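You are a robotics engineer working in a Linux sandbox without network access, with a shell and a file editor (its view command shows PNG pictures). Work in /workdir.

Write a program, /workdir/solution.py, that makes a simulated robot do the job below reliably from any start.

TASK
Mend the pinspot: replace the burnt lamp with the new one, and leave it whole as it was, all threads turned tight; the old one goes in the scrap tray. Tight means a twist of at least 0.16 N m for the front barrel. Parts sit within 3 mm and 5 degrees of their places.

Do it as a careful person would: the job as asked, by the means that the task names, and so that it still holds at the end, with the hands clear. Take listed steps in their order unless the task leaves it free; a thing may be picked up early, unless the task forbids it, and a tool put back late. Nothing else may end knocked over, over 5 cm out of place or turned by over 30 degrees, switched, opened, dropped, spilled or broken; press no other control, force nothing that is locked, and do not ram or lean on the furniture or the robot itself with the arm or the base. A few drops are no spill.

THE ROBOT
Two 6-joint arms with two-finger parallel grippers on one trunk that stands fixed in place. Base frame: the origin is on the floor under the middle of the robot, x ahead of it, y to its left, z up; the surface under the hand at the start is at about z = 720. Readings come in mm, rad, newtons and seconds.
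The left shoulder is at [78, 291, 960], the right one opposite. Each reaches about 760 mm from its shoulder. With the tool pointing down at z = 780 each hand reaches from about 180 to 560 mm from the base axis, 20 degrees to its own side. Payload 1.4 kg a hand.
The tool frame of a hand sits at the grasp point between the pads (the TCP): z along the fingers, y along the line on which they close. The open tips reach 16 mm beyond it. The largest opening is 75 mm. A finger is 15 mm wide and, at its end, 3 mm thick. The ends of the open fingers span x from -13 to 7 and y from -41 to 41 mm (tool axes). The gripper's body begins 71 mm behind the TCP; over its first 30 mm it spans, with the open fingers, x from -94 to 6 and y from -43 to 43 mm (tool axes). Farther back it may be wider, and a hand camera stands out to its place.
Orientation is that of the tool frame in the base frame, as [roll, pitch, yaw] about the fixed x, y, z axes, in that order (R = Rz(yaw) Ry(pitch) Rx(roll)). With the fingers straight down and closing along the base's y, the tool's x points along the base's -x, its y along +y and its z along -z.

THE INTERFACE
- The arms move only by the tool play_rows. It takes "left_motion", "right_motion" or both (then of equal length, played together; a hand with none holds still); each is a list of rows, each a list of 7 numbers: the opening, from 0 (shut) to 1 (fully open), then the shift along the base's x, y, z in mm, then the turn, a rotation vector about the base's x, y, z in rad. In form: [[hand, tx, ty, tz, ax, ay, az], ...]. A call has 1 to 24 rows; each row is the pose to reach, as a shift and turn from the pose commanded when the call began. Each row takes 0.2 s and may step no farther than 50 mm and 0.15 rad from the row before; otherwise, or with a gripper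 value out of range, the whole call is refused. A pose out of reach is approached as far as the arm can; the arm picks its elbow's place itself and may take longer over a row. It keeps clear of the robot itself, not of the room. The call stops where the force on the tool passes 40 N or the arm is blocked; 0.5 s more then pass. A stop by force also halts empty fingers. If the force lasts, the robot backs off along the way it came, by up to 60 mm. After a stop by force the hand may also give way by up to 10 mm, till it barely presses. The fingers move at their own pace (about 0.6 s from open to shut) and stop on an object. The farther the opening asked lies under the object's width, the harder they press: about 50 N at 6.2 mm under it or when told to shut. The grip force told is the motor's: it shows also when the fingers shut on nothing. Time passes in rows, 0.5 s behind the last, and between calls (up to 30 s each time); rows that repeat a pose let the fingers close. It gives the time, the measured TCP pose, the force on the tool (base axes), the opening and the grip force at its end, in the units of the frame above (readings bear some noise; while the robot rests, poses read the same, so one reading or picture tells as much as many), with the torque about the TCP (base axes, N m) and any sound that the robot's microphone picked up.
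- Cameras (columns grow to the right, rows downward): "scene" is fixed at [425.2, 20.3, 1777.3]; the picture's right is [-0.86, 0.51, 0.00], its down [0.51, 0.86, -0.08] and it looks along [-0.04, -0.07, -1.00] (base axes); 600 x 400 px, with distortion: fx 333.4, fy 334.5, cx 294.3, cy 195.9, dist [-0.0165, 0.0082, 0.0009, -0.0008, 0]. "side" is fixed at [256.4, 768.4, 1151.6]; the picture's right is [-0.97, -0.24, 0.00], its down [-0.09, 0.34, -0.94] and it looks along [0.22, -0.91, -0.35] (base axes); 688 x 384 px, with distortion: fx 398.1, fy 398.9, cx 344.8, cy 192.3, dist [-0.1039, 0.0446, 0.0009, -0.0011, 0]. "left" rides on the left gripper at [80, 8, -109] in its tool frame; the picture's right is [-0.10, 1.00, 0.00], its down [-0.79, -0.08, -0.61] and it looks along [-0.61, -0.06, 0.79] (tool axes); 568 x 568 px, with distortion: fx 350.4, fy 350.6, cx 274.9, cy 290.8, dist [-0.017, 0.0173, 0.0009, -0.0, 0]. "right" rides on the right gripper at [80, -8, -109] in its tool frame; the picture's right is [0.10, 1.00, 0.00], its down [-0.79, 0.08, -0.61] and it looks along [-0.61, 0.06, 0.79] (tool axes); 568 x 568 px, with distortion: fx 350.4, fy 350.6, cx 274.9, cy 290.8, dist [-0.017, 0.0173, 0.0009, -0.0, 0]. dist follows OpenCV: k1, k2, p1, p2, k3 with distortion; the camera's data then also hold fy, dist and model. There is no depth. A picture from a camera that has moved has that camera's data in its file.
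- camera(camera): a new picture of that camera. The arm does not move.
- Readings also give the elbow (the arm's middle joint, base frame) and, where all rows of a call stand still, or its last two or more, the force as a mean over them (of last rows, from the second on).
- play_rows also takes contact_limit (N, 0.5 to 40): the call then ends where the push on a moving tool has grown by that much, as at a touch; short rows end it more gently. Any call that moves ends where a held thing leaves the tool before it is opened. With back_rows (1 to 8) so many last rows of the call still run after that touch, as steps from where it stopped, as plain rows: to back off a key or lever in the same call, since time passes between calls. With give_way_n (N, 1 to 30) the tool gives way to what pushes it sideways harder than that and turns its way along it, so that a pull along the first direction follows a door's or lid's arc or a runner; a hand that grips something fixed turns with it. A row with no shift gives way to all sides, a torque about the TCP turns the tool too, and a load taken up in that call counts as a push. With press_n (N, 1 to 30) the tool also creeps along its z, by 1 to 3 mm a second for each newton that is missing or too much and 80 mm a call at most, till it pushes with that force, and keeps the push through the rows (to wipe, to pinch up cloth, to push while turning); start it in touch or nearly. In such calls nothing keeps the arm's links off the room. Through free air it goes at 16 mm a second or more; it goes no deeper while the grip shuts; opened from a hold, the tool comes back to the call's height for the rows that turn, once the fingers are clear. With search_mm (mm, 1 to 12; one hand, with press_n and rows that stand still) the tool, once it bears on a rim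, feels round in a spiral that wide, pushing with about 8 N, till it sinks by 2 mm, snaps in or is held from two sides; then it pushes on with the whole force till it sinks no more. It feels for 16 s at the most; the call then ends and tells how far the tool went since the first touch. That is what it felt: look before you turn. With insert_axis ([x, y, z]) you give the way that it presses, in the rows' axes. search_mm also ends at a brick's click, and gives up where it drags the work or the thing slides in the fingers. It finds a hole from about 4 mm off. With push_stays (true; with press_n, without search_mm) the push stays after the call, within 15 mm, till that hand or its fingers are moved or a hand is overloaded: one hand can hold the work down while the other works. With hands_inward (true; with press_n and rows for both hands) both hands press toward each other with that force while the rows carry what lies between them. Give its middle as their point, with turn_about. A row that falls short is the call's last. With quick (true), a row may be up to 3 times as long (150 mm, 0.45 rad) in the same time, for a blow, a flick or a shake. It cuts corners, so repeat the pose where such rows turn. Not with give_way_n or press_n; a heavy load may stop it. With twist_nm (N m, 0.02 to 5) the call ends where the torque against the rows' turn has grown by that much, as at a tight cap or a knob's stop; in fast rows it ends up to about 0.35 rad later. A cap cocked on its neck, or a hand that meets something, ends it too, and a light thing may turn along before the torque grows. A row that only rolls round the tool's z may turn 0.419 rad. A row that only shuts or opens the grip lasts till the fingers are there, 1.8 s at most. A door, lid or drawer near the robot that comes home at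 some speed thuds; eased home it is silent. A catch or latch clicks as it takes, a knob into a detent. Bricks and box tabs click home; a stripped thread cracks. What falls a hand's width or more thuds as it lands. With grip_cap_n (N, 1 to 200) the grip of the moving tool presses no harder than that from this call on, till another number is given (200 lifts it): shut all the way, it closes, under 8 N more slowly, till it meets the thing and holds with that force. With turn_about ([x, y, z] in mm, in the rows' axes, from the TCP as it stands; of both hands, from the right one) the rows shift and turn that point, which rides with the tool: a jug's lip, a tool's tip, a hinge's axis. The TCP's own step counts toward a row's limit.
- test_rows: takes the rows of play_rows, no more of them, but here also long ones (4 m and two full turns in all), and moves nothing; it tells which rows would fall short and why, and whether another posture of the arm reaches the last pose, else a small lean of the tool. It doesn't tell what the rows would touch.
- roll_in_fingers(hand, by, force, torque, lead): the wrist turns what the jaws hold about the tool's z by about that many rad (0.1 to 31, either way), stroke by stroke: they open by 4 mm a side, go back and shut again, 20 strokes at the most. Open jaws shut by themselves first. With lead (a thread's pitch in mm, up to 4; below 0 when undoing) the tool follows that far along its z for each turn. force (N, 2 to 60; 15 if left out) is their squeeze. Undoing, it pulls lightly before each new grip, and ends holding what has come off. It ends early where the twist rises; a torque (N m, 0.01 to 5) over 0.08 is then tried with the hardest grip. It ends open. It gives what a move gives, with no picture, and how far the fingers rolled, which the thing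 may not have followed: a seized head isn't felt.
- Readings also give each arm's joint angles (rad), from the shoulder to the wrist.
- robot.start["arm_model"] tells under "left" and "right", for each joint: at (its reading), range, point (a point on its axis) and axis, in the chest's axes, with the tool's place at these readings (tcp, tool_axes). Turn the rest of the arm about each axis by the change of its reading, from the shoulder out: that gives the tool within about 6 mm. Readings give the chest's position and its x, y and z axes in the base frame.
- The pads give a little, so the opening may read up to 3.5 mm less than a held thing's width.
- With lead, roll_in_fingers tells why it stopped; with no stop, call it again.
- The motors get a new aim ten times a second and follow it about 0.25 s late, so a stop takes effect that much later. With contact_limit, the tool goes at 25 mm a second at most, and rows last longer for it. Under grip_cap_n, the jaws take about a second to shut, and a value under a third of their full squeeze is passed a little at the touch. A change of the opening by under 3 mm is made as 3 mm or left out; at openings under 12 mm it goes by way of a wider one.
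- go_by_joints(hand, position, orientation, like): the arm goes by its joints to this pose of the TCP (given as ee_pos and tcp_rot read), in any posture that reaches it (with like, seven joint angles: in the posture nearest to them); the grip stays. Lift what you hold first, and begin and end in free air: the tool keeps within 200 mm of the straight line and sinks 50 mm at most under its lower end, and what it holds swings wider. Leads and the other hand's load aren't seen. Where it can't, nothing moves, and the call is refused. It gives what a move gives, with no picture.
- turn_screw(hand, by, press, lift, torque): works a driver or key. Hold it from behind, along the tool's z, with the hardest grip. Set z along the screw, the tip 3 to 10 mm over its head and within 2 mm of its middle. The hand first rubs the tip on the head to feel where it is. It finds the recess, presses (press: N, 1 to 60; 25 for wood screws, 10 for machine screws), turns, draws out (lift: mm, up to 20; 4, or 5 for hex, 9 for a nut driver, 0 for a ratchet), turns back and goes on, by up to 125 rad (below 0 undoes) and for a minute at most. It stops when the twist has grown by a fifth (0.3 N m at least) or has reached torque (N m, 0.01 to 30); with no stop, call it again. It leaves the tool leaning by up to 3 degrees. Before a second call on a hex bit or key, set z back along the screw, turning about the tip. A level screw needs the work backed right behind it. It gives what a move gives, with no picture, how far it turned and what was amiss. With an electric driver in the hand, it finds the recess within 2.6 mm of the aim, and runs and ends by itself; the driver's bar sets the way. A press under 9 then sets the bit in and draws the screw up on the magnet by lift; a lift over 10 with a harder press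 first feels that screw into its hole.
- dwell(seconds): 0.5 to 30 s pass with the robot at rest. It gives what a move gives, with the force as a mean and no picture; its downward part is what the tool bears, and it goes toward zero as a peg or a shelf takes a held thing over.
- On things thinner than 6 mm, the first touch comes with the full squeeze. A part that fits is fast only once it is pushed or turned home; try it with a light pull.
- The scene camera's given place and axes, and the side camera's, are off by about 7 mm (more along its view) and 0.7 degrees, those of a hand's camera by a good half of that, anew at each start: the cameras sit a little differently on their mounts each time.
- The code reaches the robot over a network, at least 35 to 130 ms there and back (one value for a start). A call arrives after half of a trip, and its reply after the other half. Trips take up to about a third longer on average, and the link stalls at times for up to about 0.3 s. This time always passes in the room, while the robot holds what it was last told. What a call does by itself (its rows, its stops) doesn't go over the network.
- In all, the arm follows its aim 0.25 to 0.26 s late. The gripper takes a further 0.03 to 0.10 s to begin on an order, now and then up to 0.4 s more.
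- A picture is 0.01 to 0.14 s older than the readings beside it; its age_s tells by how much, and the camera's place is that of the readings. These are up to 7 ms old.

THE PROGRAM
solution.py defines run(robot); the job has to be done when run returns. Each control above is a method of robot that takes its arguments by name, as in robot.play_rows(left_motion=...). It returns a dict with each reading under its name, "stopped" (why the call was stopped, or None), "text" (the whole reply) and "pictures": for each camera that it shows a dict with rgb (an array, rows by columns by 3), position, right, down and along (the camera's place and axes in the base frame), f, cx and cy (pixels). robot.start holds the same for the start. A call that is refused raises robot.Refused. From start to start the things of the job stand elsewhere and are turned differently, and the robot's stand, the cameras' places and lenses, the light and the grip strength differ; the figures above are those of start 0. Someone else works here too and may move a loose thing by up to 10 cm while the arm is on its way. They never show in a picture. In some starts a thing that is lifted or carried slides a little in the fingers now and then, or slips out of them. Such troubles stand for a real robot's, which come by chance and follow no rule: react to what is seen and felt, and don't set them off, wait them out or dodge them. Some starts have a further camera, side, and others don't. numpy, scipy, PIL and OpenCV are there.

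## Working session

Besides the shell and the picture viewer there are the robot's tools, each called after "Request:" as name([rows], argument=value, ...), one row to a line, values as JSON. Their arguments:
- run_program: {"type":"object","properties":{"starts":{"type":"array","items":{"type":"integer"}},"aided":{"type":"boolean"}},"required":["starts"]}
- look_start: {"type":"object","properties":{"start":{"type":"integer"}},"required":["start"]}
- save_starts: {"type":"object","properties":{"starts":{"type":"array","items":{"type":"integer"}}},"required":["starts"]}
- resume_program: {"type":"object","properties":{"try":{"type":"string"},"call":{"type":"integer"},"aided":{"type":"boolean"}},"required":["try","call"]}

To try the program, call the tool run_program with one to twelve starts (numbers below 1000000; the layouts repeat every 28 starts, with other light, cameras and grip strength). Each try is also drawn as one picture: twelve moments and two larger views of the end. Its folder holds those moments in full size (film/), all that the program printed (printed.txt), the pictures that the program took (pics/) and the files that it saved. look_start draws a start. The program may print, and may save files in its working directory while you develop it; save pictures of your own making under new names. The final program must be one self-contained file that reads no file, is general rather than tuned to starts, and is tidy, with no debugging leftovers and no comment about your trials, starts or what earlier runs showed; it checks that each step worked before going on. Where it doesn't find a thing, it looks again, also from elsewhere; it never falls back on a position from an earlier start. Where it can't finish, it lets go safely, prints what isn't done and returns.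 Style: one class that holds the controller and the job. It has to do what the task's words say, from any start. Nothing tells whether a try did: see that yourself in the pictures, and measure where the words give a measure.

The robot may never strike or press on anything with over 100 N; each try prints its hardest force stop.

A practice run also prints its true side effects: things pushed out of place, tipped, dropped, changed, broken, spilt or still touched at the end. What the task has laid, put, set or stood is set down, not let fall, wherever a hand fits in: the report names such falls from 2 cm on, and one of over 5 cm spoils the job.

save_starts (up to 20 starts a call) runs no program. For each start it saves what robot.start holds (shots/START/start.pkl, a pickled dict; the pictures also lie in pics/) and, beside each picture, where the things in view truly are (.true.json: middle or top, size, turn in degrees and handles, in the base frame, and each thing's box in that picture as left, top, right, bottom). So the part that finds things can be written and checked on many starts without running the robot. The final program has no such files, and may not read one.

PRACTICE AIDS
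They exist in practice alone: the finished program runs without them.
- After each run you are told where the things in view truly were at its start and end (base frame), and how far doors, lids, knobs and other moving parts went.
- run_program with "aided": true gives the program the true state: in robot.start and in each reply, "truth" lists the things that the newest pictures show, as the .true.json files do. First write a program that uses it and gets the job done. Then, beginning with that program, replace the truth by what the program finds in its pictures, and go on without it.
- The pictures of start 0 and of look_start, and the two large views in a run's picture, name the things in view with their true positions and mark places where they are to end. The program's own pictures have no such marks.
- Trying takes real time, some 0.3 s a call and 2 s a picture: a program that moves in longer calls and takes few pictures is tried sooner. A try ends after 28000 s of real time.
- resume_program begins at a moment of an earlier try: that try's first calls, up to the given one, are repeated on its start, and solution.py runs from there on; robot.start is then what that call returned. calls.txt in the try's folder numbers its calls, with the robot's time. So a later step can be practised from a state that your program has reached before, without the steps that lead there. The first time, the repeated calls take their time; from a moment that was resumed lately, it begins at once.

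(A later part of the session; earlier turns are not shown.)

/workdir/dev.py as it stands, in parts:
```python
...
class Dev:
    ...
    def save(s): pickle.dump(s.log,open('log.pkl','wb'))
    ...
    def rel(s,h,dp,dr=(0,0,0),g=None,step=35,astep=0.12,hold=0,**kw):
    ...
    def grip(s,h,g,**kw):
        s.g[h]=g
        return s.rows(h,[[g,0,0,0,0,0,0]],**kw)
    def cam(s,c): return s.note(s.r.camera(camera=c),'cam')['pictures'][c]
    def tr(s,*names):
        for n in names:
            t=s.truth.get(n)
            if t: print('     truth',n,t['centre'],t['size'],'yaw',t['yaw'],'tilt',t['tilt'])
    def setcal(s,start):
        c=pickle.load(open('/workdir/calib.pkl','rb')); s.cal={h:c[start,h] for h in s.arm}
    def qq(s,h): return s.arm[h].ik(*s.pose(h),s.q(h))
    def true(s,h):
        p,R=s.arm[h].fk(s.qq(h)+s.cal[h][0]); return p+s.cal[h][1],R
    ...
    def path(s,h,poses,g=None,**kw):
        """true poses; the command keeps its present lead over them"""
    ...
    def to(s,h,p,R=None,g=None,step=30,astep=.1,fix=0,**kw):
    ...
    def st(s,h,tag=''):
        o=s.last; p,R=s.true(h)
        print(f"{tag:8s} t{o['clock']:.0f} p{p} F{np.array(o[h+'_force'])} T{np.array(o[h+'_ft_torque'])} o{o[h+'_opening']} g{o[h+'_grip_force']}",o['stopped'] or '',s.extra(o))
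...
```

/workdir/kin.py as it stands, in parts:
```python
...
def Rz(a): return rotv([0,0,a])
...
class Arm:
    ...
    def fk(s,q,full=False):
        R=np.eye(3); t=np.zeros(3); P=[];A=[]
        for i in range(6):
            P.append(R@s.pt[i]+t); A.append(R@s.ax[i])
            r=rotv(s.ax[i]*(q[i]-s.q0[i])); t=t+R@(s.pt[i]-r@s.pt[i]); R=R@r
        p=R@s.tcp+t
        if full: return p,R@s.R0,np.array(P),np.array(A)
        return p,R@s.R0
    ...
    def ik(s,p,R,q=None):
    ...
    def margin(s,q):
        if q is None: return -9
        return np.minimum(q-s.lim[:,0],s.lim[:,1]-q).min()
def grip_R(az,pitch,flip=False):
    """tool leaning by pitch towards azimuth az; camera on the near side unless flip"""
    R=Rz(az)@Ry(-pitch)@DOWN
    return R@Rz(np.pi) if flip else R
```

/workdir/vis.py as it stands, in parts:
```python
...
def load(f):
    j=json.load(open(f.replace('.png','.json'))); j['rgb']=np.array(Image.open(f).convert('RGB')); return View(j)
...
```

View /workdir/v/a.png

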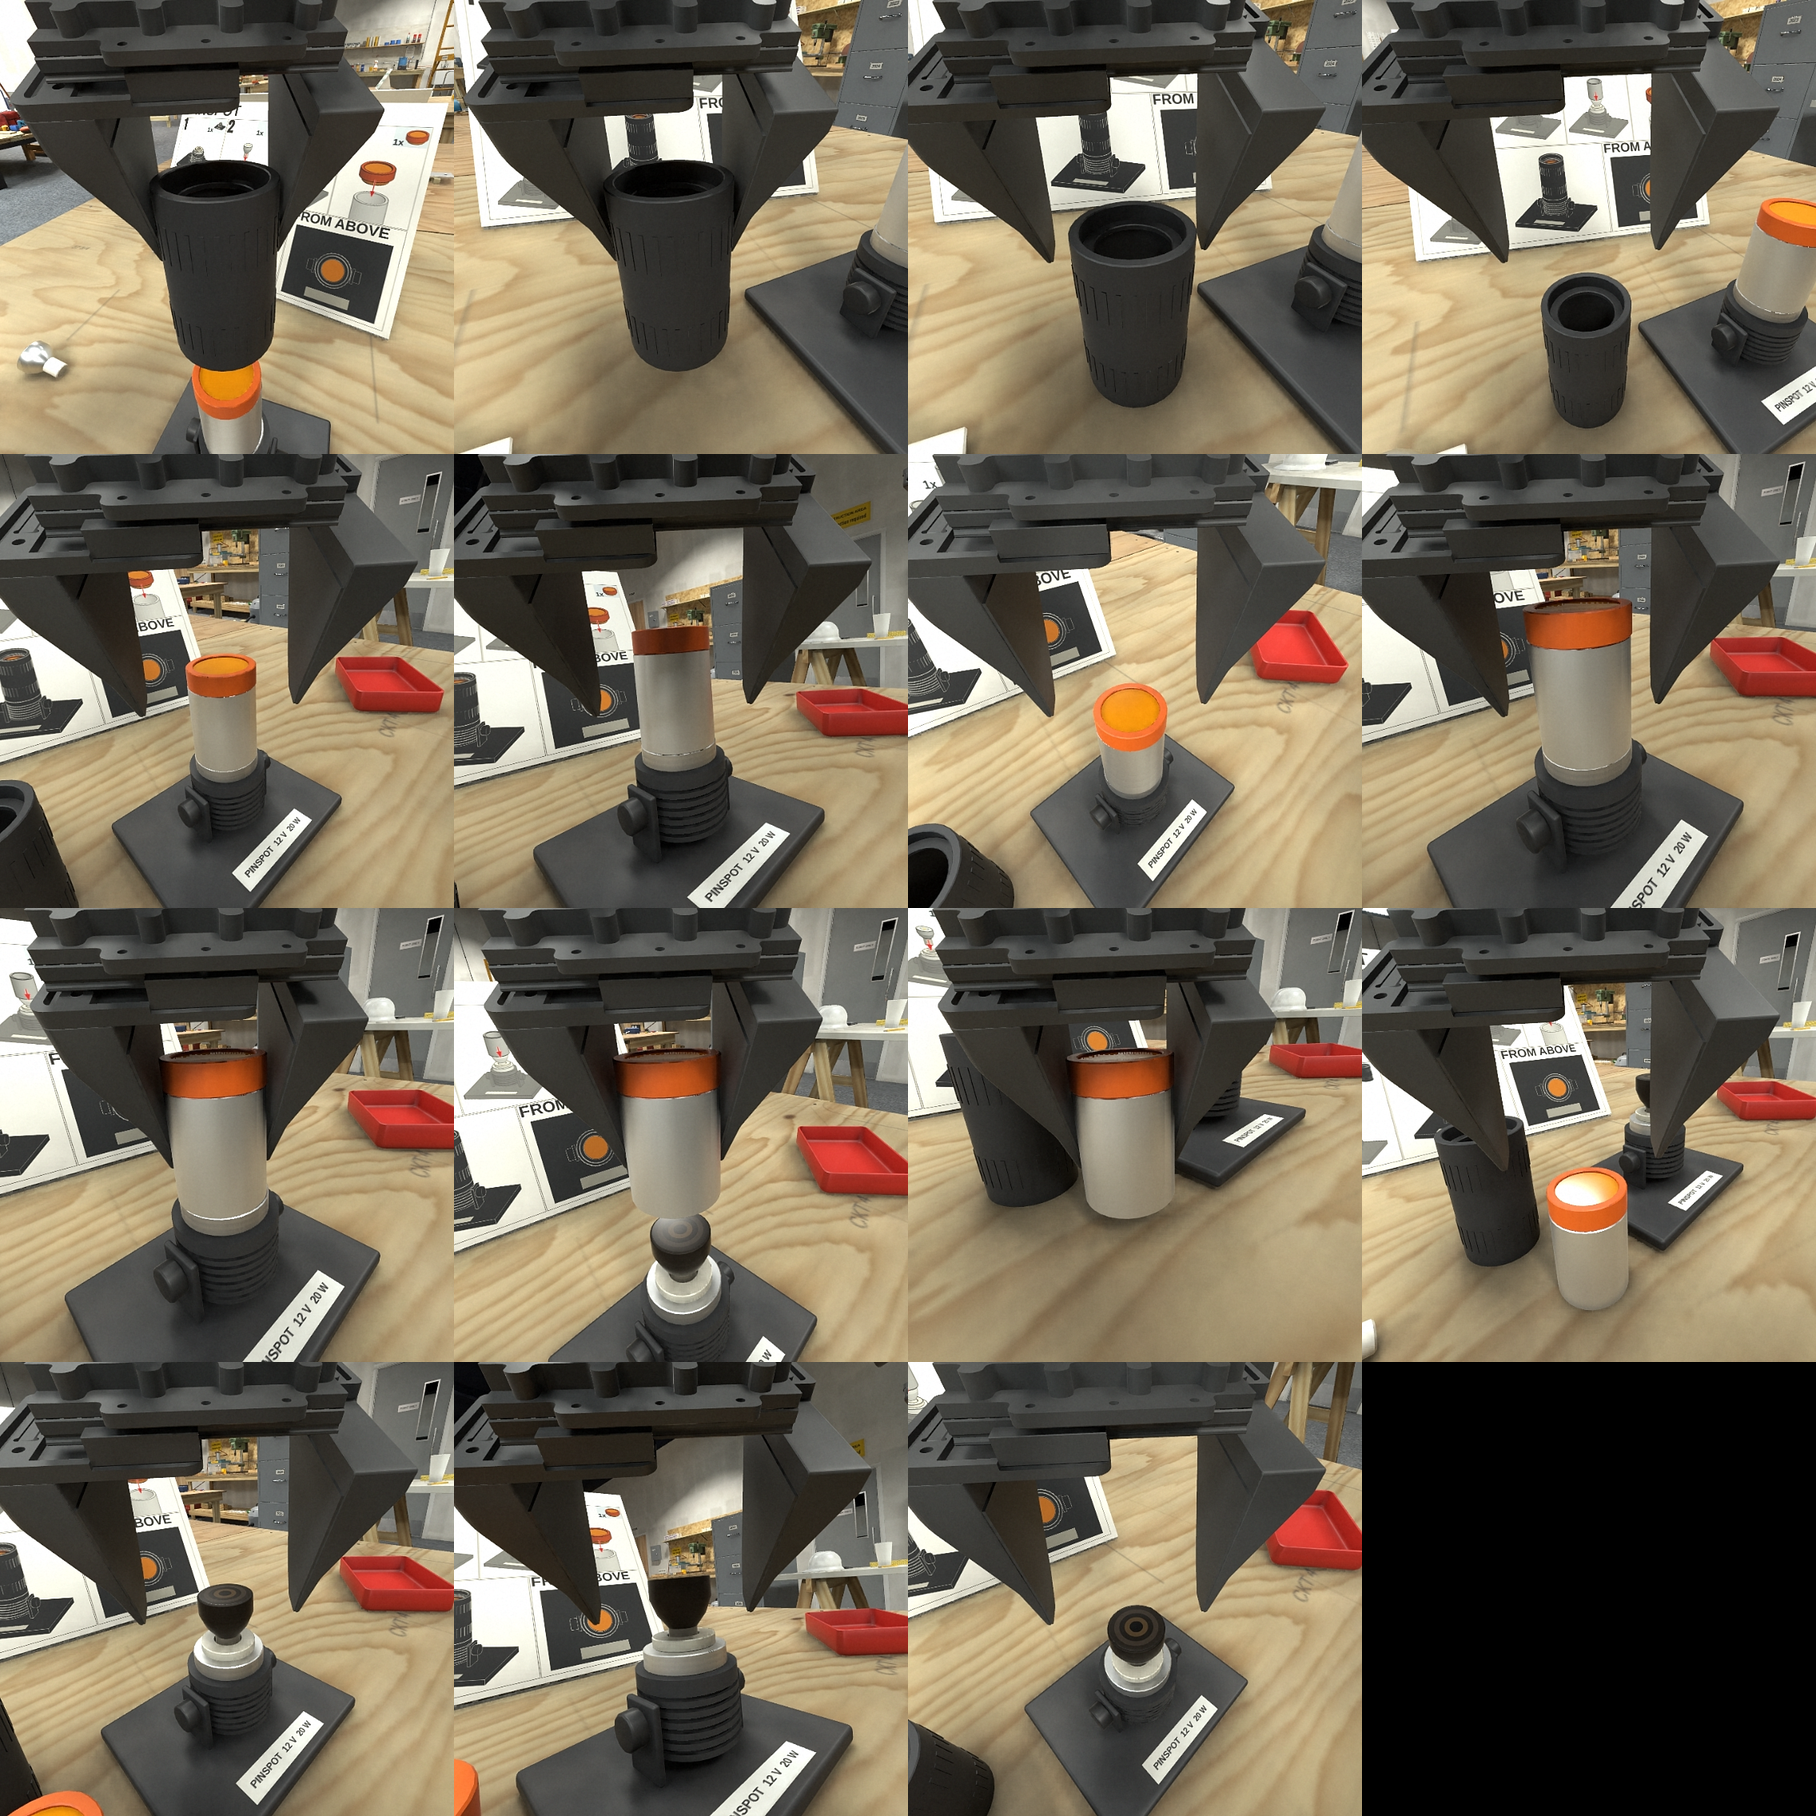

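View /workdir/v/b.png

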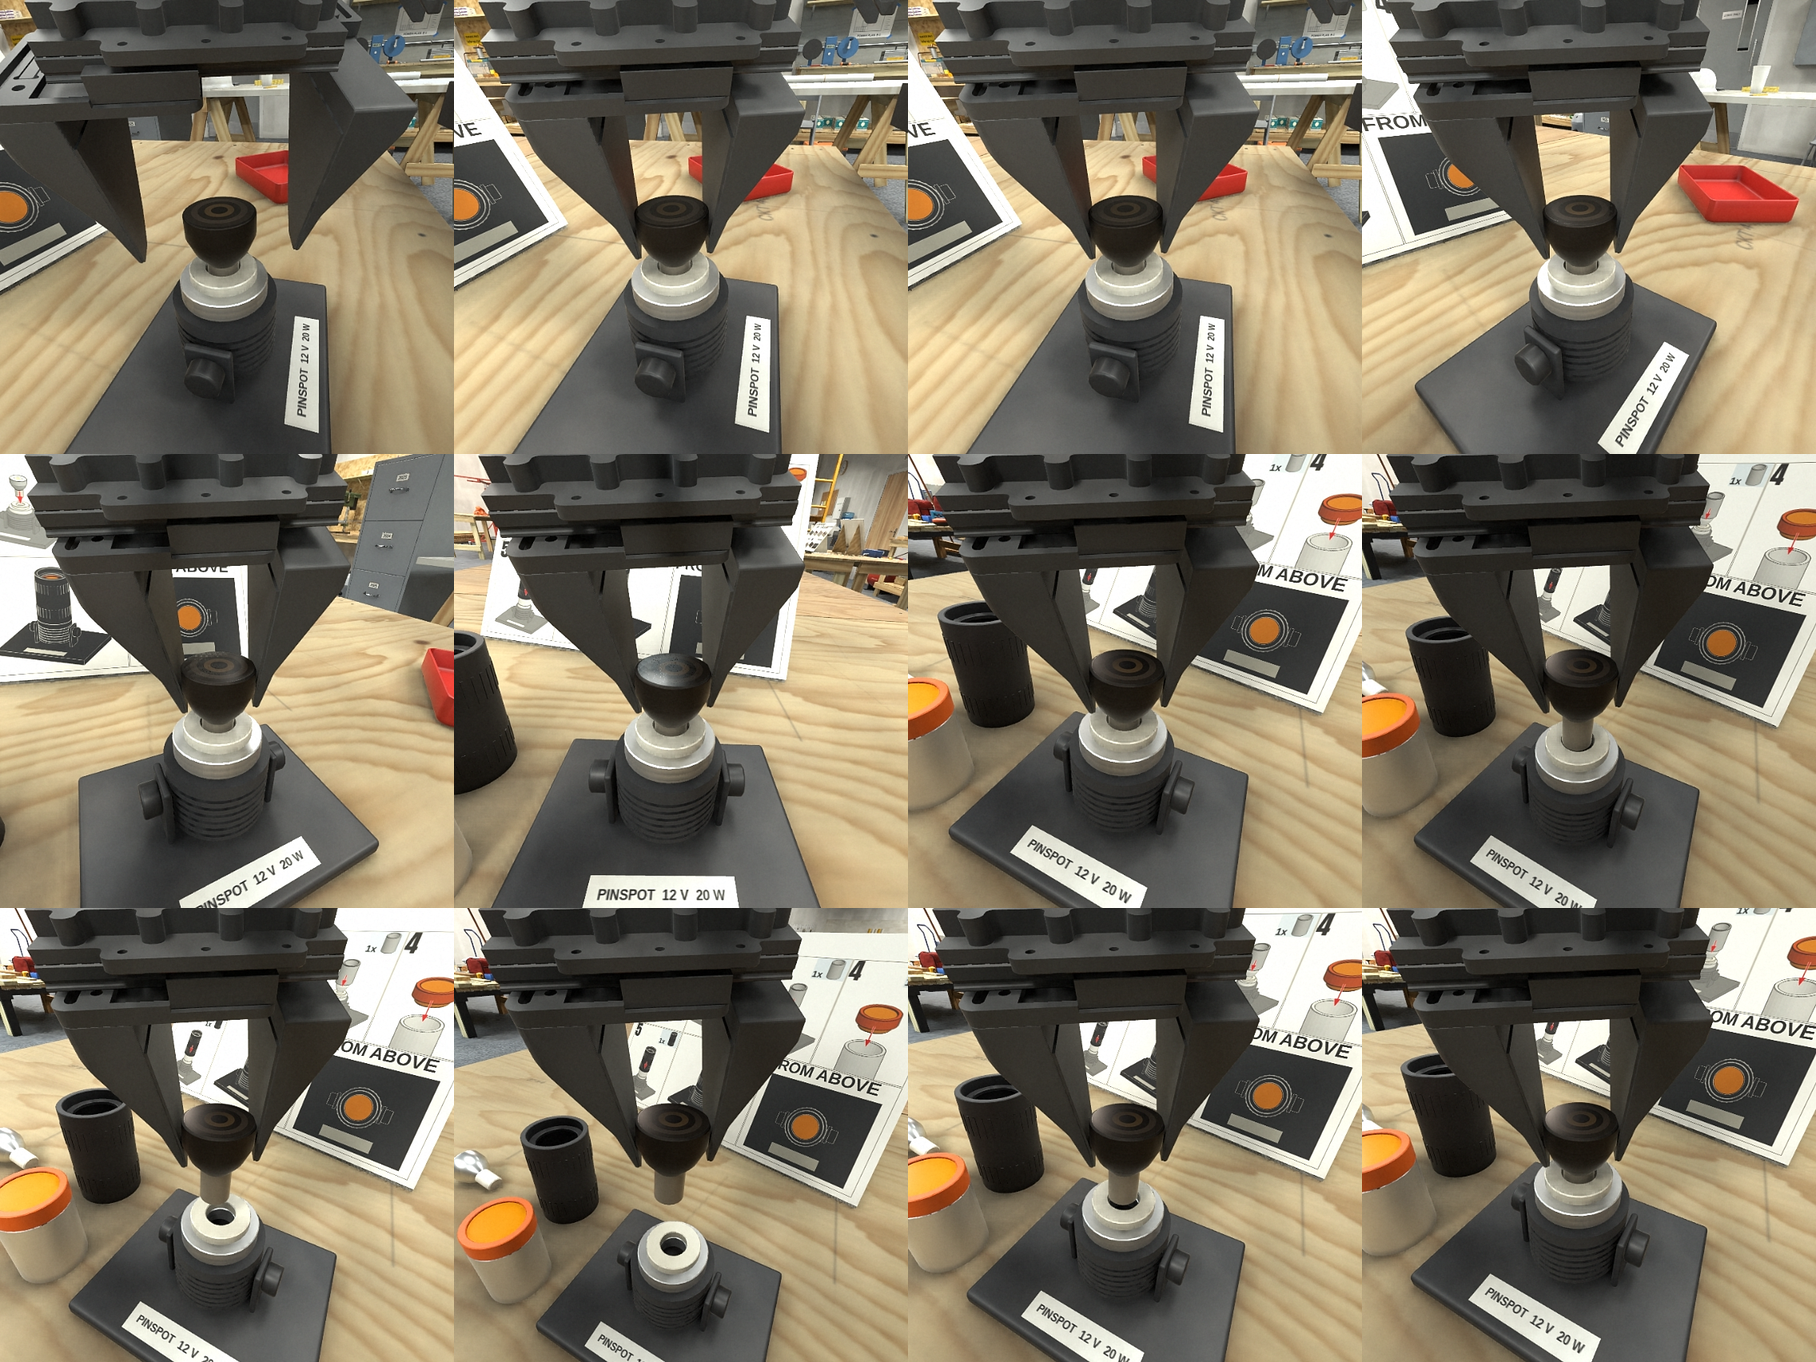

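```bash
cd /workdir && cat runs/008_start0/solution.py; tail -22 runs/008_start0/printed.txt | cut -c1-250; tail -8 runs/008_start0/calls.txt; cat runs/009_start0/solution.py; head -12 runs/009_start0/printed.txt | cut -c1-250; grep -n camera runs/009_start0/calls.txt | tail -16 | head -3
```

```text
import sys,time; sys.path.insert(0,'/workdir')
from dev import *
r=np.radians
def run(robot):
    D=Dev(robot); D.setcal(0); h='left'
    c=np.array(D.truth['front barrel']['centre'])
    D.goc('right',[250,-330,950],grip_R(0,0))
    a0,a1=-100,25; T=25
    R=grip_R(r(a0),r(T)); p=np.array([c[0],c[1],845.])
    D.to(h,p-60*R[:,2],R); D.to(h,p,R,fix=2); D.st(h,'at')
    for k in range(12):
        D.grip(h,0,grip_cap_n=25); D.st(h,'grip')
        D.path(h,[(p+[0,0,3*t],grip_R(r(a0+(a1-a0)*t),r(T))) for t in np.arange(1,21)/20]); D.st(h,'turn')
        z=D.true(h)[0][2]
        D.rel(h,[0,0,7]); D.st(h,'pull'); dz=D.true(h)[0][2]-z
        D.cam(h); D.tr('front barrel')
        if dz>3.5: break
        D.rel(h,[0,0,-7])
        D.grip(h,1); p[2]+=.65
        D.path(h,[(p,grip_R(r(a1+(a0-a1)*t),r(T))) for t in np.arange(1,21)/20])
    D.to(h,p+[0,0,100],step=8); D.st(h,'lifted'); D.cam(h); D.cam('side')
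    D.tr(*D.truth); D.save()
     truth front barrel [405.0, 30.0, 830.0] [56.0, 56.0, 92.0] yaw -65.0 tilt 0
grip     t90 p[405.04  29.16 850.87] F[-1.6  2.   0.3] T[-0.19 -0.31  0.02] o55.4 g24.3  
turn     t95 p[406.32  30.9  852.21] F[-5.7  5.2  0.6] T[ 0.33  0.1  -0.09] o55.4 g24.4  
pull     t96 p[405.07  29.85 852.69] F[-3.3  4.  -5. ] T[ 0.32  0.2  -0.1 ] o55.4 g23.9  
     truth front barrel [405.0, 30.0, 831.0] [56.0, 56.0, 92.0] yaw 60.0 tilt 0
grip     t104 p[405.17  30.   850.18] F[ 1.1 -0.7  0.4] T[ 0.08  0.13 -0.03] o54.8 g21.2  
turn     t109 p[404.36  29.02 852.25] F[ 4.5 -2.4  0.4] T[ 0.04  0.07 -0.08] o54.8 g21.0  
pull     t109 p[404.47  29.94 852.4 ] F[-4.9  4.8 -6.1] T[ 0.03 -0.08 -0.04] o54.8 g21.3  
     truth front barrel [405.0, 30.0, 832.0] [56.0, 56.0, 92.0] yaw -174.0 tilt 0
grip     t118 p[404.95  29.45 852.21] F[-3.   1.4  0. ] T[-0.2  -0.4   0.06] o54.0 g21.5  
turn     t123 p[405.6   30.67 853.65] F[ 3.1 -3.2 -0.7] T[-0.03 -0.1  -0.06] o54.0 g21.6  
pull     t123 p[404.9   30.01 857.58] F[-1.1  1.4 -2.5] T[ 0.   -0.05 -0.02] o54.0 g21.1  
     truth front barrel [405.0, 30.0, 836.0] [56.0, 56.0, 92.0] yaw -50.0 tilt 0
lifted   t126 p[405.19  31.89 943.14] F[ 5.4 -5.5 -0.9] T[ 0.03 -0.03 -0.02] o54.0 g21.2  
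     truth amber filter lens [403.0, 31.0, 848.0] [45.0, 45.0, 20.0] yaw -90.0 tilt 0
     truth new lamp [422.0, 278.0, 734.0] [34.0, 34.0, 47.0] yaw -62.0 tilt 75
     truth front barrel [404.0, 31.0, 921.0] [56.0, 56.0, 92.0] yaw -50.0 tilt 2
     truth pinspot body [405.0, 30.0, 758.0] [150.0, 120.0, 76.0] yaw -90.0 tilt 0
     truth lamp block [326.0, 314.0, 729.0] [60.0, 60.0, 18.0] yaw -77.0 tilt 0
     truth scrap tray [408.0, -300.0, 736.0] [150.0, 110.0, 32.0] yaw -52.0 tilt 0
     truth pinspot leaflet [725.0, 77.0, 853.0] [420.0, 193.0, 265.0] yaw -102.0 tilt 0
     truth lens tube [404.0, 31.0, 817.0] [45.0, 45.0, 55.0] yaw -90.0 tilt 0
61 116.2 s play_rows
62 118.0 s play_rows
63 122.6 s play_rows
64 123.4 s play_rows
65 123.4 s camera
66 126.4 s play_rows
67 126.5 s camera
68 126.5 s camera
import sys,time; sys.path.insert(0,'/workdir')
from dev import *
r=np.radians
def run(robot):
    D=Dev(robot); D.setcal(0); h='left'; D.g[h]=0
    D.to(h,[405,30,960]); D.cam(h)
    R=grip_R(r(-20),r(25))
    D.to(h,[450,170,960],R); D.to(h,[450,170,800]); D.cam(h); D.tr('front barrel')
    D.to(h,[450,170,770],step=3,contact_limit=4); D.st(h,'down'); D.tr('front barrel')
    D.grip(h,1); D.cam(h); D.tr('front barrel')
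    D.to(h,D.true(h)[0]-60*R[:,2]+[0,0,10]); D.cam(h); D.to(h,[390,150,920])
    for az,T,back,z in((-40,30,50,860),(-40,45,40,825),(-40,10,20,890)):
        D.to(h,[405-back*np.cos(r(az)),30-back*np.sin(r(az)),z],grip_R(r(az),r(T))); D.cam(h)
    R=grip_R(r(-40),r(30)); p=np.array([405,30,822.])
    D.to(h,p-60*R[:,2],R); D.to(h,p,fix=2); D.cam(h)
    D.grip(h,0,grip_cap_n=15); D.st(h,'tube'); D.cam(h)
    for i in range(3):
        D.rel(h,[0,0,5]); D.st(h,'up')
    D.to(h,p+[0,0,70],step=8); D.st(h,'up'); D.cam(h); D.tr(*D.truth)
    D.to(h,[370,150,890]); D.to(h,[370,150,765]); D.to(h,[370,150,740],step=3,contact_limit=4); D.st(h,'down'); D.cam(h)
    D.grip(h,1); D.to(h,D.true(h)[0]-50*R[:,2]+[0,0,10]); D.cam(h);  D.to(h,[340,140,880])
    for az,T,back,z in((-40,30,40,840),(-40,50,30,815),(-40,5,10,860)):
        D.to(h,[405-back*np.cos(r(az)),30-back*np.sin(r(az)),z],grip_R(r(az),r(T))); D.cam(h)
    D.tr(*D.truth); D.save()
     truth front barrel [445.0, 168.0, 789.0] [56.0, 56.0, 92.0] yaw -94.0 tilt 2
STOP       t132.2 p[443.2 172.4 800.2] r[ -3.6  -18.13 -17.98] F[-0.1 -0.4 -0.6] T[-0.01  0.    0.  ] o54.0 g21.3 stopped in row 1 (left hand): the force on the tool changed by as much as was asked; the commanded pose now lies on the row's line, as f
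down     t132 p[440.15 169.4  804.42] F[-0.1 -0.4 -0.6] T[-0.01  0.    0.  ] o54.0 g21.3 stopped in row 1 (left hand): the force on the tool changed by as much as was asked; the commanded pose now lies on the row's line, as far along as the tool got 
     truth front barrel [441.0, 169.0, 786.0] [56.0, 56.0, 92.0] yaw -94.0 tilt 3
     truth front barrel [434.0, 168.0, 766.0] [56.0, 56.0, 92.0] yaw -83.0 tilt 0
tube     t147 p[404.45  29.14 819.99] F[ 0.3 -0.1  0.2] T[-0.05  0.02 -0.01] o44.0 g10.4  
up       t148 p[404.25  29.03 820.49] F[ 0.  -0.5 -2.2] T[ 0.01 -0.04  0.03] o44.0 g10.5  
up       t149 p[404.4   29.21 822.79] F[-0.4 -0.2 -2.9] T[-0.03 -0.11  0.01] o44.0 g10.4  
up       t150 p[405.05  30.33 829.93] F[-1.2  0.3 -1.8] T[ 0.04 -0.01  0.02] o44.0 g10.2  
up       t152 p[404.44  31.45 886.34] F[-3.   1.9 -2.3] T[-0.02 -0.07 -0.01] o44.0 g10.2  
     truth amber filter lens [403.0, 32.0, 914.0] [45.0, 45.0, 20.0] yaw -91.0 tilt 1
     truth new lamp [422.0, 278.0, 734.0] [34.0, 34.0, 47.0] yaw -62.0 tilt 75
65:65 123.4 s camera
68:68 127.2 s camera
71:71 131.2 s camera
```

```bash
cd /workdir && cat > solution.py <<'E'
import sys,time; sys.path.insert(0,'/workdir')
from dev import *
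r=np.radians
def run(robot):
    D=Dev(robot); D.setcal(0); h='left'; D.g[h]=0
    print(robot.start['text'])
    a0,a1=-100,25; T=25
    D.to(h,[405,30,940],fix=2); D.st(h,'above'); D.cam(h); D.tr('front barrel')
    for z in(925,900,875,862):
        D.to(h,[405,30,z],step=5,fix=1); D.st(h,'down')
    D.cam(h); D.tr('front barrel','lens tube','amber filter lens')
    for i in range(5):
        D.rel(h,[0,0,-4],hold=3); D.st(h,'down')
    D.cam(h); D.tr('front barrel','lens tube','amber filter lens')
    p=np.array([405,30,D.true(h)[0][2]-2])
    for k in range(12):
        D.grip(h,0,grip_cap_n=12); D.st(h,'grip')
        for j in range(4):
            D.path(h,[(p-[0,0,2*t],grip_R(r(a1+(a0-a1)*t),r(T))) for t in (np.arange(1,6)+5*j)/20]); D.st(h,'  turn')
        D.cam(h); D.tr('front barrel','pinspot body')
        D.grip(h,1); p[2]-=.6
        D.path(h,[(p,grip_R(r(a0+(a1-a0)*t),r(T))) for t in np.arange(1,21)/20])
    D.tr(*D.truth); D.save()
E
```

```text
(no output)
```

Request:
resume_program(try="runs/008_start0", call=68, aided=true)

```text
start 0: the program crashed; ended at 137 s after 11 calls; force stops 0; side effects: ps barrel is still touched; picture: runs/012_start0/film.png
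truly, at the start (base frame, mm): amber filter lens middle [405.0, 30.0, 848.0], turned -90.0 degrees; new lamp middle [422.0, 278.0, 734.0], turned -62.0 degrees; front barrel middle [405.0, 30.0, 826.0], turned -90.0 degrees; scrap tray top [408.0, -300.0, 724.0], turned -52.0 degrees; pinspot body middle [405.0, 30.0, 758.0], turned -90.0 degrees; lamp block middle [326.0, 314.0, 729.0], turned -77.0 degrees; scrap tray middle [408.0, -300.0, 736.0], turned -52.0 degrees
truly, at the end (base frame, mm): lens tube middle [406.0, 31.0, 818.0], turned -91.0 degrees; amber filter lens middle [407.0, 31.0, 848.0], turned -92.0 degrees; new lamp middle [422.0, 278.0, 734.0], turned -62.0 degrees; front barrel middle [409.0, 29.0, 904.0], turned -51.0 degrees; scrap tray top [408.0, -300.0, 724.0], turned -52.0 degrees; pinspot body middle [405.0, 30.0, 758.0], turned -90.0 degrees; scrap tray middle [408.0, -300.0, 736.0], turned -52.0 degrees; pinspot leaflet middle [725.0, 77.0, 853.0], turned -102.0 degrees; lamp block middle [326.0, 314.0, 729.0], turned -77.0 degrees
taken
above    t129 p[404.32  29.74 940.22] F[-1.8  0.4 -1.3] T[ 0.04  0.02 -0.01] o54.0 g21.2  
     truth front barrel [403.0, 29.0, 919.0] [56.0, 56.0, 92.0] yaw -50.0 tilt 1
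down     t131 p[404.4   28.7  927.03] F[ 1.9 -1.4 -0.2] T[0.05 0.03 0.01] o54.0 g21.9  
down     t134 p[405.82  30.61 923.96] F[-1.4 -1.7 15.6] T[0.2  0.19 0.15] o54.0 g21.8  
down     t137 p[411.49  30.39 899.57] F[-3.5  0.8 19.5] T[0.28 0.08 0.1 ] o54.6 g24.8  
Traceback (most recent call last):
  File "solution.py", line 10, in run
    D.to(h,[405,30,z],step=5,fix=1); D.st(h,'down')
    ~~~~^^^^^^^^^^^^^^^^^^^^^^^^^^^
  File "/workdir/dev.py", line 78, in to
    o=s.path(h,[(p0+(p-p0)*t,rotv(dr*t)@R0) for t in np.arange(1,n+1)/n],g,**kw)
  File "/workdir/dev.py", line 72, in path
    o=s.rows(h,[[s.g[h],*(p-p0),*logr(R@R0.T)] for p,R in R_[i:i+24]],**kw)
  File "/workdir/dev.py", line 30, in rows
    return s.note(s.r.play_rows(**{h+'_motion':[[float(x) for x in r] for r in rows]},**kw),'move')
                  ~~~~~~~~~~~~~^^^^^^^^^^^^^^^^^^^^^^^^^^^^^^^^^^^^^^^^^^^^^^^^^^^^^^^^^^^^
Refused: row 1 steps farther than a row can; nothing moved
```

```bash
cd /workdir && cat > solution.py <<'E'
import sys,time; sys.path.insert(0,'/workdir')
from dev import *
r=np.radians
def run(robot):
    D=Dev(robot); D.setcal(0); h='left'; D.g[h]=0
    D.grip(h,0,grip_cap_n=40)
    D.to(h,[405,30,980]); rng=np.random.default_rng(0); n=0; out=[]
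    D.to(h,[405,200,980])
    while n<70:
        p=np.array([rng.uniform(280,560),rng.uniform(130,450),rng.uniform(830,980)])
        if n>=55: p=np.array([rng.uniform(330,520),rng.uniform(-120,130),rng.uniform(965,1000)])
        rad=np.arctan2(p[1]-300,p[0]-60); R=grip_R(rad+r(rng.uniform(-70,70)),r(rng.uniform(5,45)))
        q=D.arm[h].ik(p,R,D.q(h))
        if D.arm[h].margin(q)<.15: continue
        if n==55: D.to(h,[405,200,980],grip_R(0,r(25)))
        try: D.to(h,p,R,step=40,astep=.13)
        except Exception as e: print(e); continue
        D.cam(h); t=D.truth['front barrel']; n+=1
        out.append((D.qq(h),t['centre'],t['yaw'],t['tilt'],D.arm[h].ik(*D.cmd[h],D.q(h)),D.last[h+'_force'],D.last[h+'_ft_torque']))
    print(t)
    pickle.dump(out,open('wide.pkl','wb')); D.save()
E
```

```text
(no output)
```

Request:
resume_program(try="runs/008_start0", call=68, aided=true)

```text
start 0: the program ran to its end; ended at 301 s after 144 calls; force stops 0; side effects: ps barrel is still touched; picture: runs/013_start0/film.png
truly, at the start (base frame, mm): amber filter lens middle [405.0, 30.0, 848.0], turned -90.0 degrees; new lamp middle [422.0, 278.0, 734.0], turned -62.0 degrees; front barrel middle [405.0, 30.0, 826.0], turned -90.0 degrees; scrap tray top [408.0, -300.0, 724.0], turned -52.0 degrees; pinspot body middle [405.0, 30.0, 758.0], turned -90.0 degrees; lamp block middle [326.0, 314.0, 729.0], turned -77.0 degrees; scrap tray middle [408.0, -300.0, 736.0], turned -52.0 degrees
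truly, at the end (base frame, mm): lens tube middle [404.0, 31.0, 817.0], turned -90.0 degrees; amber filter lens middle [403.0, 31.0, 848.0], turned -90.0 degrees; new lamp middle [422.0, 278.0, 734.0], turned -62.0 degrees; front barrel middle [421.0, -5.0, 959.0], turned -162.0 degrees; scrap tray top [408.0, -300.0, 724.0], turned -52.0 degrees; pinspot body middle [405.0, 30.0, 758.0], turned -90.0 degrees; scrap tray middle [408.0, -300.0, 736.0], turned -52.0 degrees; pinspot leaflet middle [725.0, 77.0, 853.0], turned -102.0 degrees; lamp block middle [326.0, 314.0, 729.0], turned -77.0 degrees
{'name': 'front barrel', 'centre': [421.0, -5.0, 959.0], 'size': [56.0, 56.0, 92.0], 'yaw': -162.0, 'tilt': 9, 'foot_top_z': [907.0, 1010.0]}
```

```bash
cd /workdir && cat > t12.py <<'E'
import pickle
from kin import *
from scipy.optimize import least_squares
np.set_printoptions(precision=2,suppress=True,linewidth=190)
W=pickle.load(open('runs/013_start0/wide.pkl','rb')); A=Arm(pickle.load(open('shots/0/start.pkl','rb')),'left')
dq,t,MT=pickle.load(open('calib.pkl','rb'))[0,'left']; print(np.degrees(dq),t)
def grav(A,q):
    p,R,P,X=A.fk(q,True)
    ms=[((P[1]+P[2])/2,1.3,1),((P[2]+P[3])/2,1.0,2),(P[3],.4,3),(P[4],.35,4),(P[5]+R[:,2]*30,.7,5)]
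    return np.array([sum(X[j]@np.cross((c-P[j])/1000,[0,0,-9.81*m]) for c,m,k in ms if k>=j) for j in range(6)])
G=np.array([grav(A,w[0]) for w in W]); Q=np.array([w[0] for w in W]); QC=np.array([w[4] for w in W])
print('G',G.mean(0),G.std(0))
for w in W[::4]:
    p,R=A.fk(w[0]+dq); print(p+t,R.T@(w[1]-p-t),w[3])
def fit(name,sd):
    sd=np.array(sd,float)
    def res(y):
        x=y*sd; o=[]
        for w,g in zip(W,G):
            q=w[0]+dq+(x[:6]+x[12:18]*(g-G.mean(0)))/57.3
            p,R=A.fk(q); o.append(p+t+x[6:9]+R@(x[9:12]+[-9,0,19.5])+Rz(q[0]-Q[:,0].mean())@x[18:21]-x[18:21]-w[1])
        return np.r_[np.concatenate(o)/.4,y]
    r=least_squares(res,np.zeros(len(sd)),loss='soft_l1'); e=r.fun[:210].reshape(-1,3)*.4
    print(name,round(r.cost),e.std(0),r.x*sd); return e
fit('hand only',[0]*9+[5]*3+[0]*9)
e=fit('dq t',[2]*6+[20]*3+[5]*3+[0]*9)
fit('dq t rot',[2]*6+[20]*3+[5]*3+[0]*6+[20,20,0])
e=fit('dq t grav',[2]*6+[20]*3+[5]*3+[1]*6+[0]*3)
print(e[::3].T)
# command lead
L=(QC-Q)*1000; S=np.sign(np.diff(Q,axis=0,prepend=Q[:1]))
for j in range(6):
    X=np.c_[np.ones(70),G[:,j],S[:,j]][1:]; c=np.linalg.lstsq(X,L[1:,j],rcond=None)[0]; print(j,c,(L[1:,j]-X@c).std())
E
python t12.py
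```

```text
[-0.7   0.18  0.31 -4.84 -1.78 -1.76] [-20.34   1.27   3.07]
G [ 0.    7.91  5.08  0.43 -0.01 -0.  ] [0.   2.01 0.29 0.19 0.15 0.  ]
[453.28 214.15 839.2 ] [ 6.11  2.34 15.63] 13
[281.56 170.71 933.06] [ 9.07 -1.41 17.92] 4
[437.83 232.52 923.33] [ 6.4  -0.63 16.13] 4
[388.61 192.62 846.6 ] [ 7.08 -0.55 17.28] 7
[488.62 286.25 911.57] [ 7.64 -2.08 15.84] 3
[414.9  200.04 948.39] [13.12  1.23 19.47] 9
[374.11 265.46 975.61] [ 7.96 -2.02 16.07] 9
[431.19 320.48 958.7 ] [ 5.79 -0.84 16.77] 3
[384.62 262.64 903.04] [ 9.73 -2.57 16.51] 11
[515.7  208.35 853.47] [ 6.77 -0.23 17.73] 9
[364.99 188.69 931.62] [ 6.91 -0.88 17.48] 4
[531.2  171.03 841.  ] [ 7.8   0.21 15.66] 15
[323.74 434.4  949.3 ] [ 7.17 -3.83 17.61] 13
[499.8  232.43 951.18] [ 7.82 -0.68 16.51] 5
[384.27  72.52 986.51] [ 8.54 -0.91 17.62] 4
[363.19  94.52 981.61] [10.1  -1.48 17.2 ] 15
[450.8   59.87 967.47] [10.   -0.99 17.93] 1
[369.53  53.78 988.68] [ 7.81 -2.4  18.58] 19
hand only 681 [2.43 1.49 2.88] [ 0.    0.    0.    0.    0.    0.    0.    0.    0.   16.88 -1.96 -2.86  0.    0.    0.    0.    0.    0.    0.    0.    0.  ]
dq t 442 [1.91 1.26 2.66] [ 0.05 -0.38 -0.15  0.62 -1.04  0.03  3.1   1.21 -2.33 17.68 -0.23 -2.91  0.    0.    0.    0.    0.    0.    0.    0.    0.  ]
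dq t rot 430 [1.9  1.16 2.68] [-0.11 -0.35 -0.17  0.62 -0.69  0.04  2.65 -0.63 -2.23 17.63 -0.31 -2.88 -0.    0.    0.    0.    0.   -0.    0.31  2.45  0.  ]
dq t grav 425 [1.83 1.23 2.65] [ 0.05 -0.54  0.22  0.28 -1.    0.03  3.08  1.11 -0.57 17.94 -0.23 -1.6  -0.    0.03  0.25  0.02  0.53 -0.    0.    0.    0.  ]
[[-0.66 -0.34  0.37  0.35 -0.26  0.57  1.01  0.35 -0.21 -0.9  -0.58 -0.27 -0.63  0.34 -0.37  0.09 -0.3   0.46  0.9   0.38  0.57 -3.14  0.86 -0.13]
 [-1.52 -0.28 -0.15 -0.53 -1.64 -1.26 -0.69  0.42 -0.47  0.6  -0.49  1.5  -2.74 -0.87 -1.78  0.34 -0.4   0.76  1.15 -0.09 -0.19  5.01  1.24  1.52]
 [ 0.02 -0.09 -0.52  0.28  0.97 -0.23 -0.85 -0.22 -0.7  -0.55  1.13  0.11  0.09  1.47  1.33  0.06 -1.15  0.25  0.06  2.52  0.7  -5.52  0.21  0.64]]
0 [-2.75  0.    0.44] 7.808144056949991
1 [28.28 -1.89  2.26] 14.80893177375988
2 [-37.1    4.41  -3.34] 23.546041138914248
3 [-0.57  4.1  -0.97] 19.925517054700226
4 [ 5.9  71.24  3.65] 8.074146980687877
5 [   -8.97 89905.75     2.  ] 5.787152259780019
```

```bash
cd /workdir && cat >> t12.py <<'E'
print('MAD',np.median(abs(e),0)*1.48)
for i in np.argsort(-np.linalg.norm(e,axis=1))[:14]:
    p,R=A.fk(Q[i]+dq); print(i,e[i],p+t,Q[i],W[i][5],W[i][1])
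E
python t12.py | tail -15; cut -c1-330 runs/013_start0/printed.txt | head
```

```text
MAD [0.64 1.08 0.95]
2 [ -7.12   0.61 -14.1 ] [504.24 132.78 958.53] [ 0.25  0.89  0.65  1.52  1.03 -1.17] [6.4, 0.0, -0.1] [511.0, 128.0, 956.0]
11 [10.35 -0.35  9.51] [322.53 267.8  950.34] [ 0.16  0.08  1.84  1.18  1.51 -0.57] [4.3, -1.7, -0.7] [308.0, 270.0, 923.0]
13 [-5.5   2.6  -7.22] [465.21 192.78 971.8 ] [ 0.27  0.73  0.84  1.48  1.54 -0.28] [-6.5, 0.0, -3.5] [466.0, 191.0, 962.0]
63 [-3.14  5.01 -5.52] [391.95 -62.06 990.47] [0.82 0.81 0.65 1.35 1.67 0.22] [-5.9, 6.4, -5.0] [393.0, -67.0, 978.0]
20 [ 3.72 -0.64  4.5 ] [414.9  200.04 948.39] [0.29 0.4  1.45 1.22 1.85 1.06] [5.0, -3.2, 1.4] [409.0, 196.0, 926.0]
19 [-0.83  1.56 -5.43] [546.47 174.26 975.38] [0.37 0.82 0.75 1.28 2.17 0.98] [-3.6, 0.4, -3.1] [551.0, 173.0, 962.0]
59 [1.9  1.58 3.38] [359.21 -22.9  991.93] [ 0.78  0.42  1.3   1.    1.5  -0.13] [-7.3, 6.1, -6.2] [356.0, -25.0, 970.0]
36 [-0.63 -2.74  0.09] [515.7  208.35 853.47] [0.26 0.58 1.65 0.44 1.86 0.43] [1.7, 0.6, -0.1] [520.0, 209.0, 835.0]
65 [ 1.58 -1.05  2.05] [486.28  68.44 989.85] [0.62 0.75 0.8  1.33 2.2  1.04] [-8.0, 8.0, -5.7] [488.0, 70.0, 969.0]
44 [ 0.79 -2.45  0.74] [531.2  171.03 841.  ] [ 0.13  0.84  1.25  0.85  0.95 -1.04] [-10.7, 0.7, -1.9] [532.0, 167.0, 824.0]
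62 [1.06 1.6  1.78] [358.83  97.91 993.68] [0.57 0.34 1.36 1.26 1.62 0.15] [-6.6, 4.0, -4.9] [353.0, 97.0, 974.0]
64 [ 0.43 -1.1   2.26] [450.8   59.87 967.47] [ 0.51  0.59  1.13  1.09  1.42 -0.33] [6.4, -3.4, 2.4] [449.0, 60.0, 947.0]
57 [ 0.38 -0.09  2.52] [408.18  24.92 969.51] [0.76 0.58 1.14 1.23 2.12 1.1 ] [-5.3, 6.9, -5.5] [409.0, 25.0, 948.0]
1 [-0.06 -1.6  -1.94] [530.86 321.75 941.55] [-0.01  0.38  1.65  0.46  1.67  0.13] [-4.3, -0.4, -2.6] [537.0, 321.0, 925.0]
{'name': 'front barrel', 'centre': [421.0, -5.0, 959.0], 'size': [56.0, 56.0, 92.0], 'yaw': -162.0, 'tilt': 9, 'foot_top_z': [907.0, 1010.0]}
```

```bash
cd /workdir && python - <<'E'
import pickle,numpy as np
np.set_printoptions(precision=2,suppress=True,linewidth=190)
L=pickle.load(open('runs/013_start0/log.pkl','rb'))
ci=[i for i,l in enumerate(L) if l[0]=='cam']
for k in(0,1,2,3,11,13,19,20,63):
    i=ci[k]; a,b=L[i-1][1],L[i][1]; pic=L[i][2]['left']
    print(k,a['clock'],b['clock'],np.array(a['left_ee_pos']),np.array(b['left_ee_pos']),pic.get('age_s'),L[i][4]['left'][0],[t['centre'] for t in L[i][3] if t['name']=='front barrel'],np.array(pic['position']))
print(L[ci[0]][1].keys(), {k:v for k,v in pic.items() if k!='rgb'})
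E
```

```text
0 134.1 134.1 [454.3 213.7 835.7] [454.3 213.7 835.7] 0.027 [459.46 215.72 832.18] [[456.0, 210.0, 823.0]] [441.6 340.9 879.9]
1 137.2 137.2 [534.9 318.1 932.1] [534.9 318.1 932.1] 0.038 [539.72 320.43 929.9 ] [[537.0, 321.0, 925.0]] [404.6 302.9 969.9]
2 140.4 140.4 [504.1 135.3 955.7] [504.1 135.3 955.7] 0.051 [508.47 133.38 954.97] [[511.0, 128.0, 956.0]] [ 505.7  259.6 1007.8]
3 143.2 143.2 [329.1 396.8 911.8] [329.1 396.8 911.8] 0.051 [331.52 398.27 907.4 ] [[328.0, 402.0, 897.0]] [221.3 416.2 992.3]
11 159.1 159.1 [323.5 270.3 951.2] [323.5 270.3 951.2] 0.05 [323.13 276.5  950.67] [[308.0, 270.0, 923.0]] [ 265.   336.8 1053.6]
13 162.4 162.4 [465.9 195.4 972.5] [465.9 195.4 972.5] 0.023 [468.85 196.47 972.2 ] [[466.0, 191.0, 962.0]] [ 394.   248.2 1075.2]
19 178.3 178.3 [550.2 177.3 972.8] [550.2 177.3 972.8] 0.029 [551.63 180.52 973.39] [[551.0, 173.0, 962.0]] [ 449.5   93.8 1011.7]
20 179.7 179.7 [417.9 203.8 947.6] [417.9 203.8 947.6] 0.022 [417.27 207.84 949.54] [[409.0, 196.0, 926.0]] [ 340.4  127.9 1029.8]
63 289.7 289.7 [397.5 -50.9 986.6] [397.5 -50.9 986.6] 0.037 [400.43 -49.12 989.86] [[393.0, -67.0, 978.0]] [ 307.1   14.7 1063.4]
dict_keys(['stopped', 'clock', 'left_ee_pos', 'left_tcp_rot', 'left_force', 'left_ft_torque', 'left_opening', 'left_grip_force', 'left_joint angles', 'left_elbow', 'right_ee_pos', 'right_tcp_rot', 'right_force', 'right_ft_torque', 'right_opening', 'right_grip_force', 'right_joint angles', 'right_elbow', "left joints allow a turn about the tool's z of", 'chest position', 'chest axes', 'truth']) {'position': array([ 307.1,   14.7, 1063.4]), 'right': array([0.62, 0.78, 0.05]), 'down': array([ 0.39, -0.37,  0.84]), 'along': array([ 0.68, -0.51, -0.53]), 'f': 350.4, 'cx': 274.9, 'cy': 290.8, 'fy': 350.6, 'dist': array([-0.02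,  0.02,  0.  , -0.  ,  0.  ]), 'model': 'radial', 'age_s': 0.037}
```

```bash
cd /workdir && cat > t13.py <<'E'
exec(open('t12.py').read().split('for w in W[::4]')[0])
import matplotlib; matplotlib.use('Agg'); import matplotlib.pyplot as plt
E=[];X=[]
for i,w in enumerate(W):
    p,R=A.fk(w[0]+dq); e=R.T@(w[1]-p-t); E.append(e)
    X.append(np.r_[w[0],G[i,3],G[i,4],np.degrees(np.arccos(-R[2,2])),p[2],w[0][3]-W[i-1][0][3],i])
E=np.array(E);X=np.array(X)
f,ax=plt.subplots(3,6,figsize=(16,7))
for k,(j,n) in enumerate(((3,'q3'),(6,'g3'),(8,'lean'),(9,'z'),(10,'dq3'),(11,'i'))):
    for m in range(3): ax[m,k].plot(X[:,j],E[:,m],'.'); ax[m,k].set_title(n+' '+'xyz'[m])
plt.tight_layout(); plt.savefig('v/a.png',dpi=80)
E
python t13.py
```

```text
[-0.7   0.18  0.31 -4.84 -1.78 -1.76] [-20.34   1.27   3.07]
G [ 0.    7.91  5.08  0.43 -0.01 -0.  ] [0.   2.01 0.29 0.19 0.15 0.  ]Traceback (most recent call last):
  File "/workdir/t13.py", line 2, in <module>
    import matplotlib; matplotlib.use('Agg'); import matplotlib.pyplot as plt
    ^^^^^^^^^^^^^^^^^
ModuleNotFoundError: No module named 'matplotlib'
```

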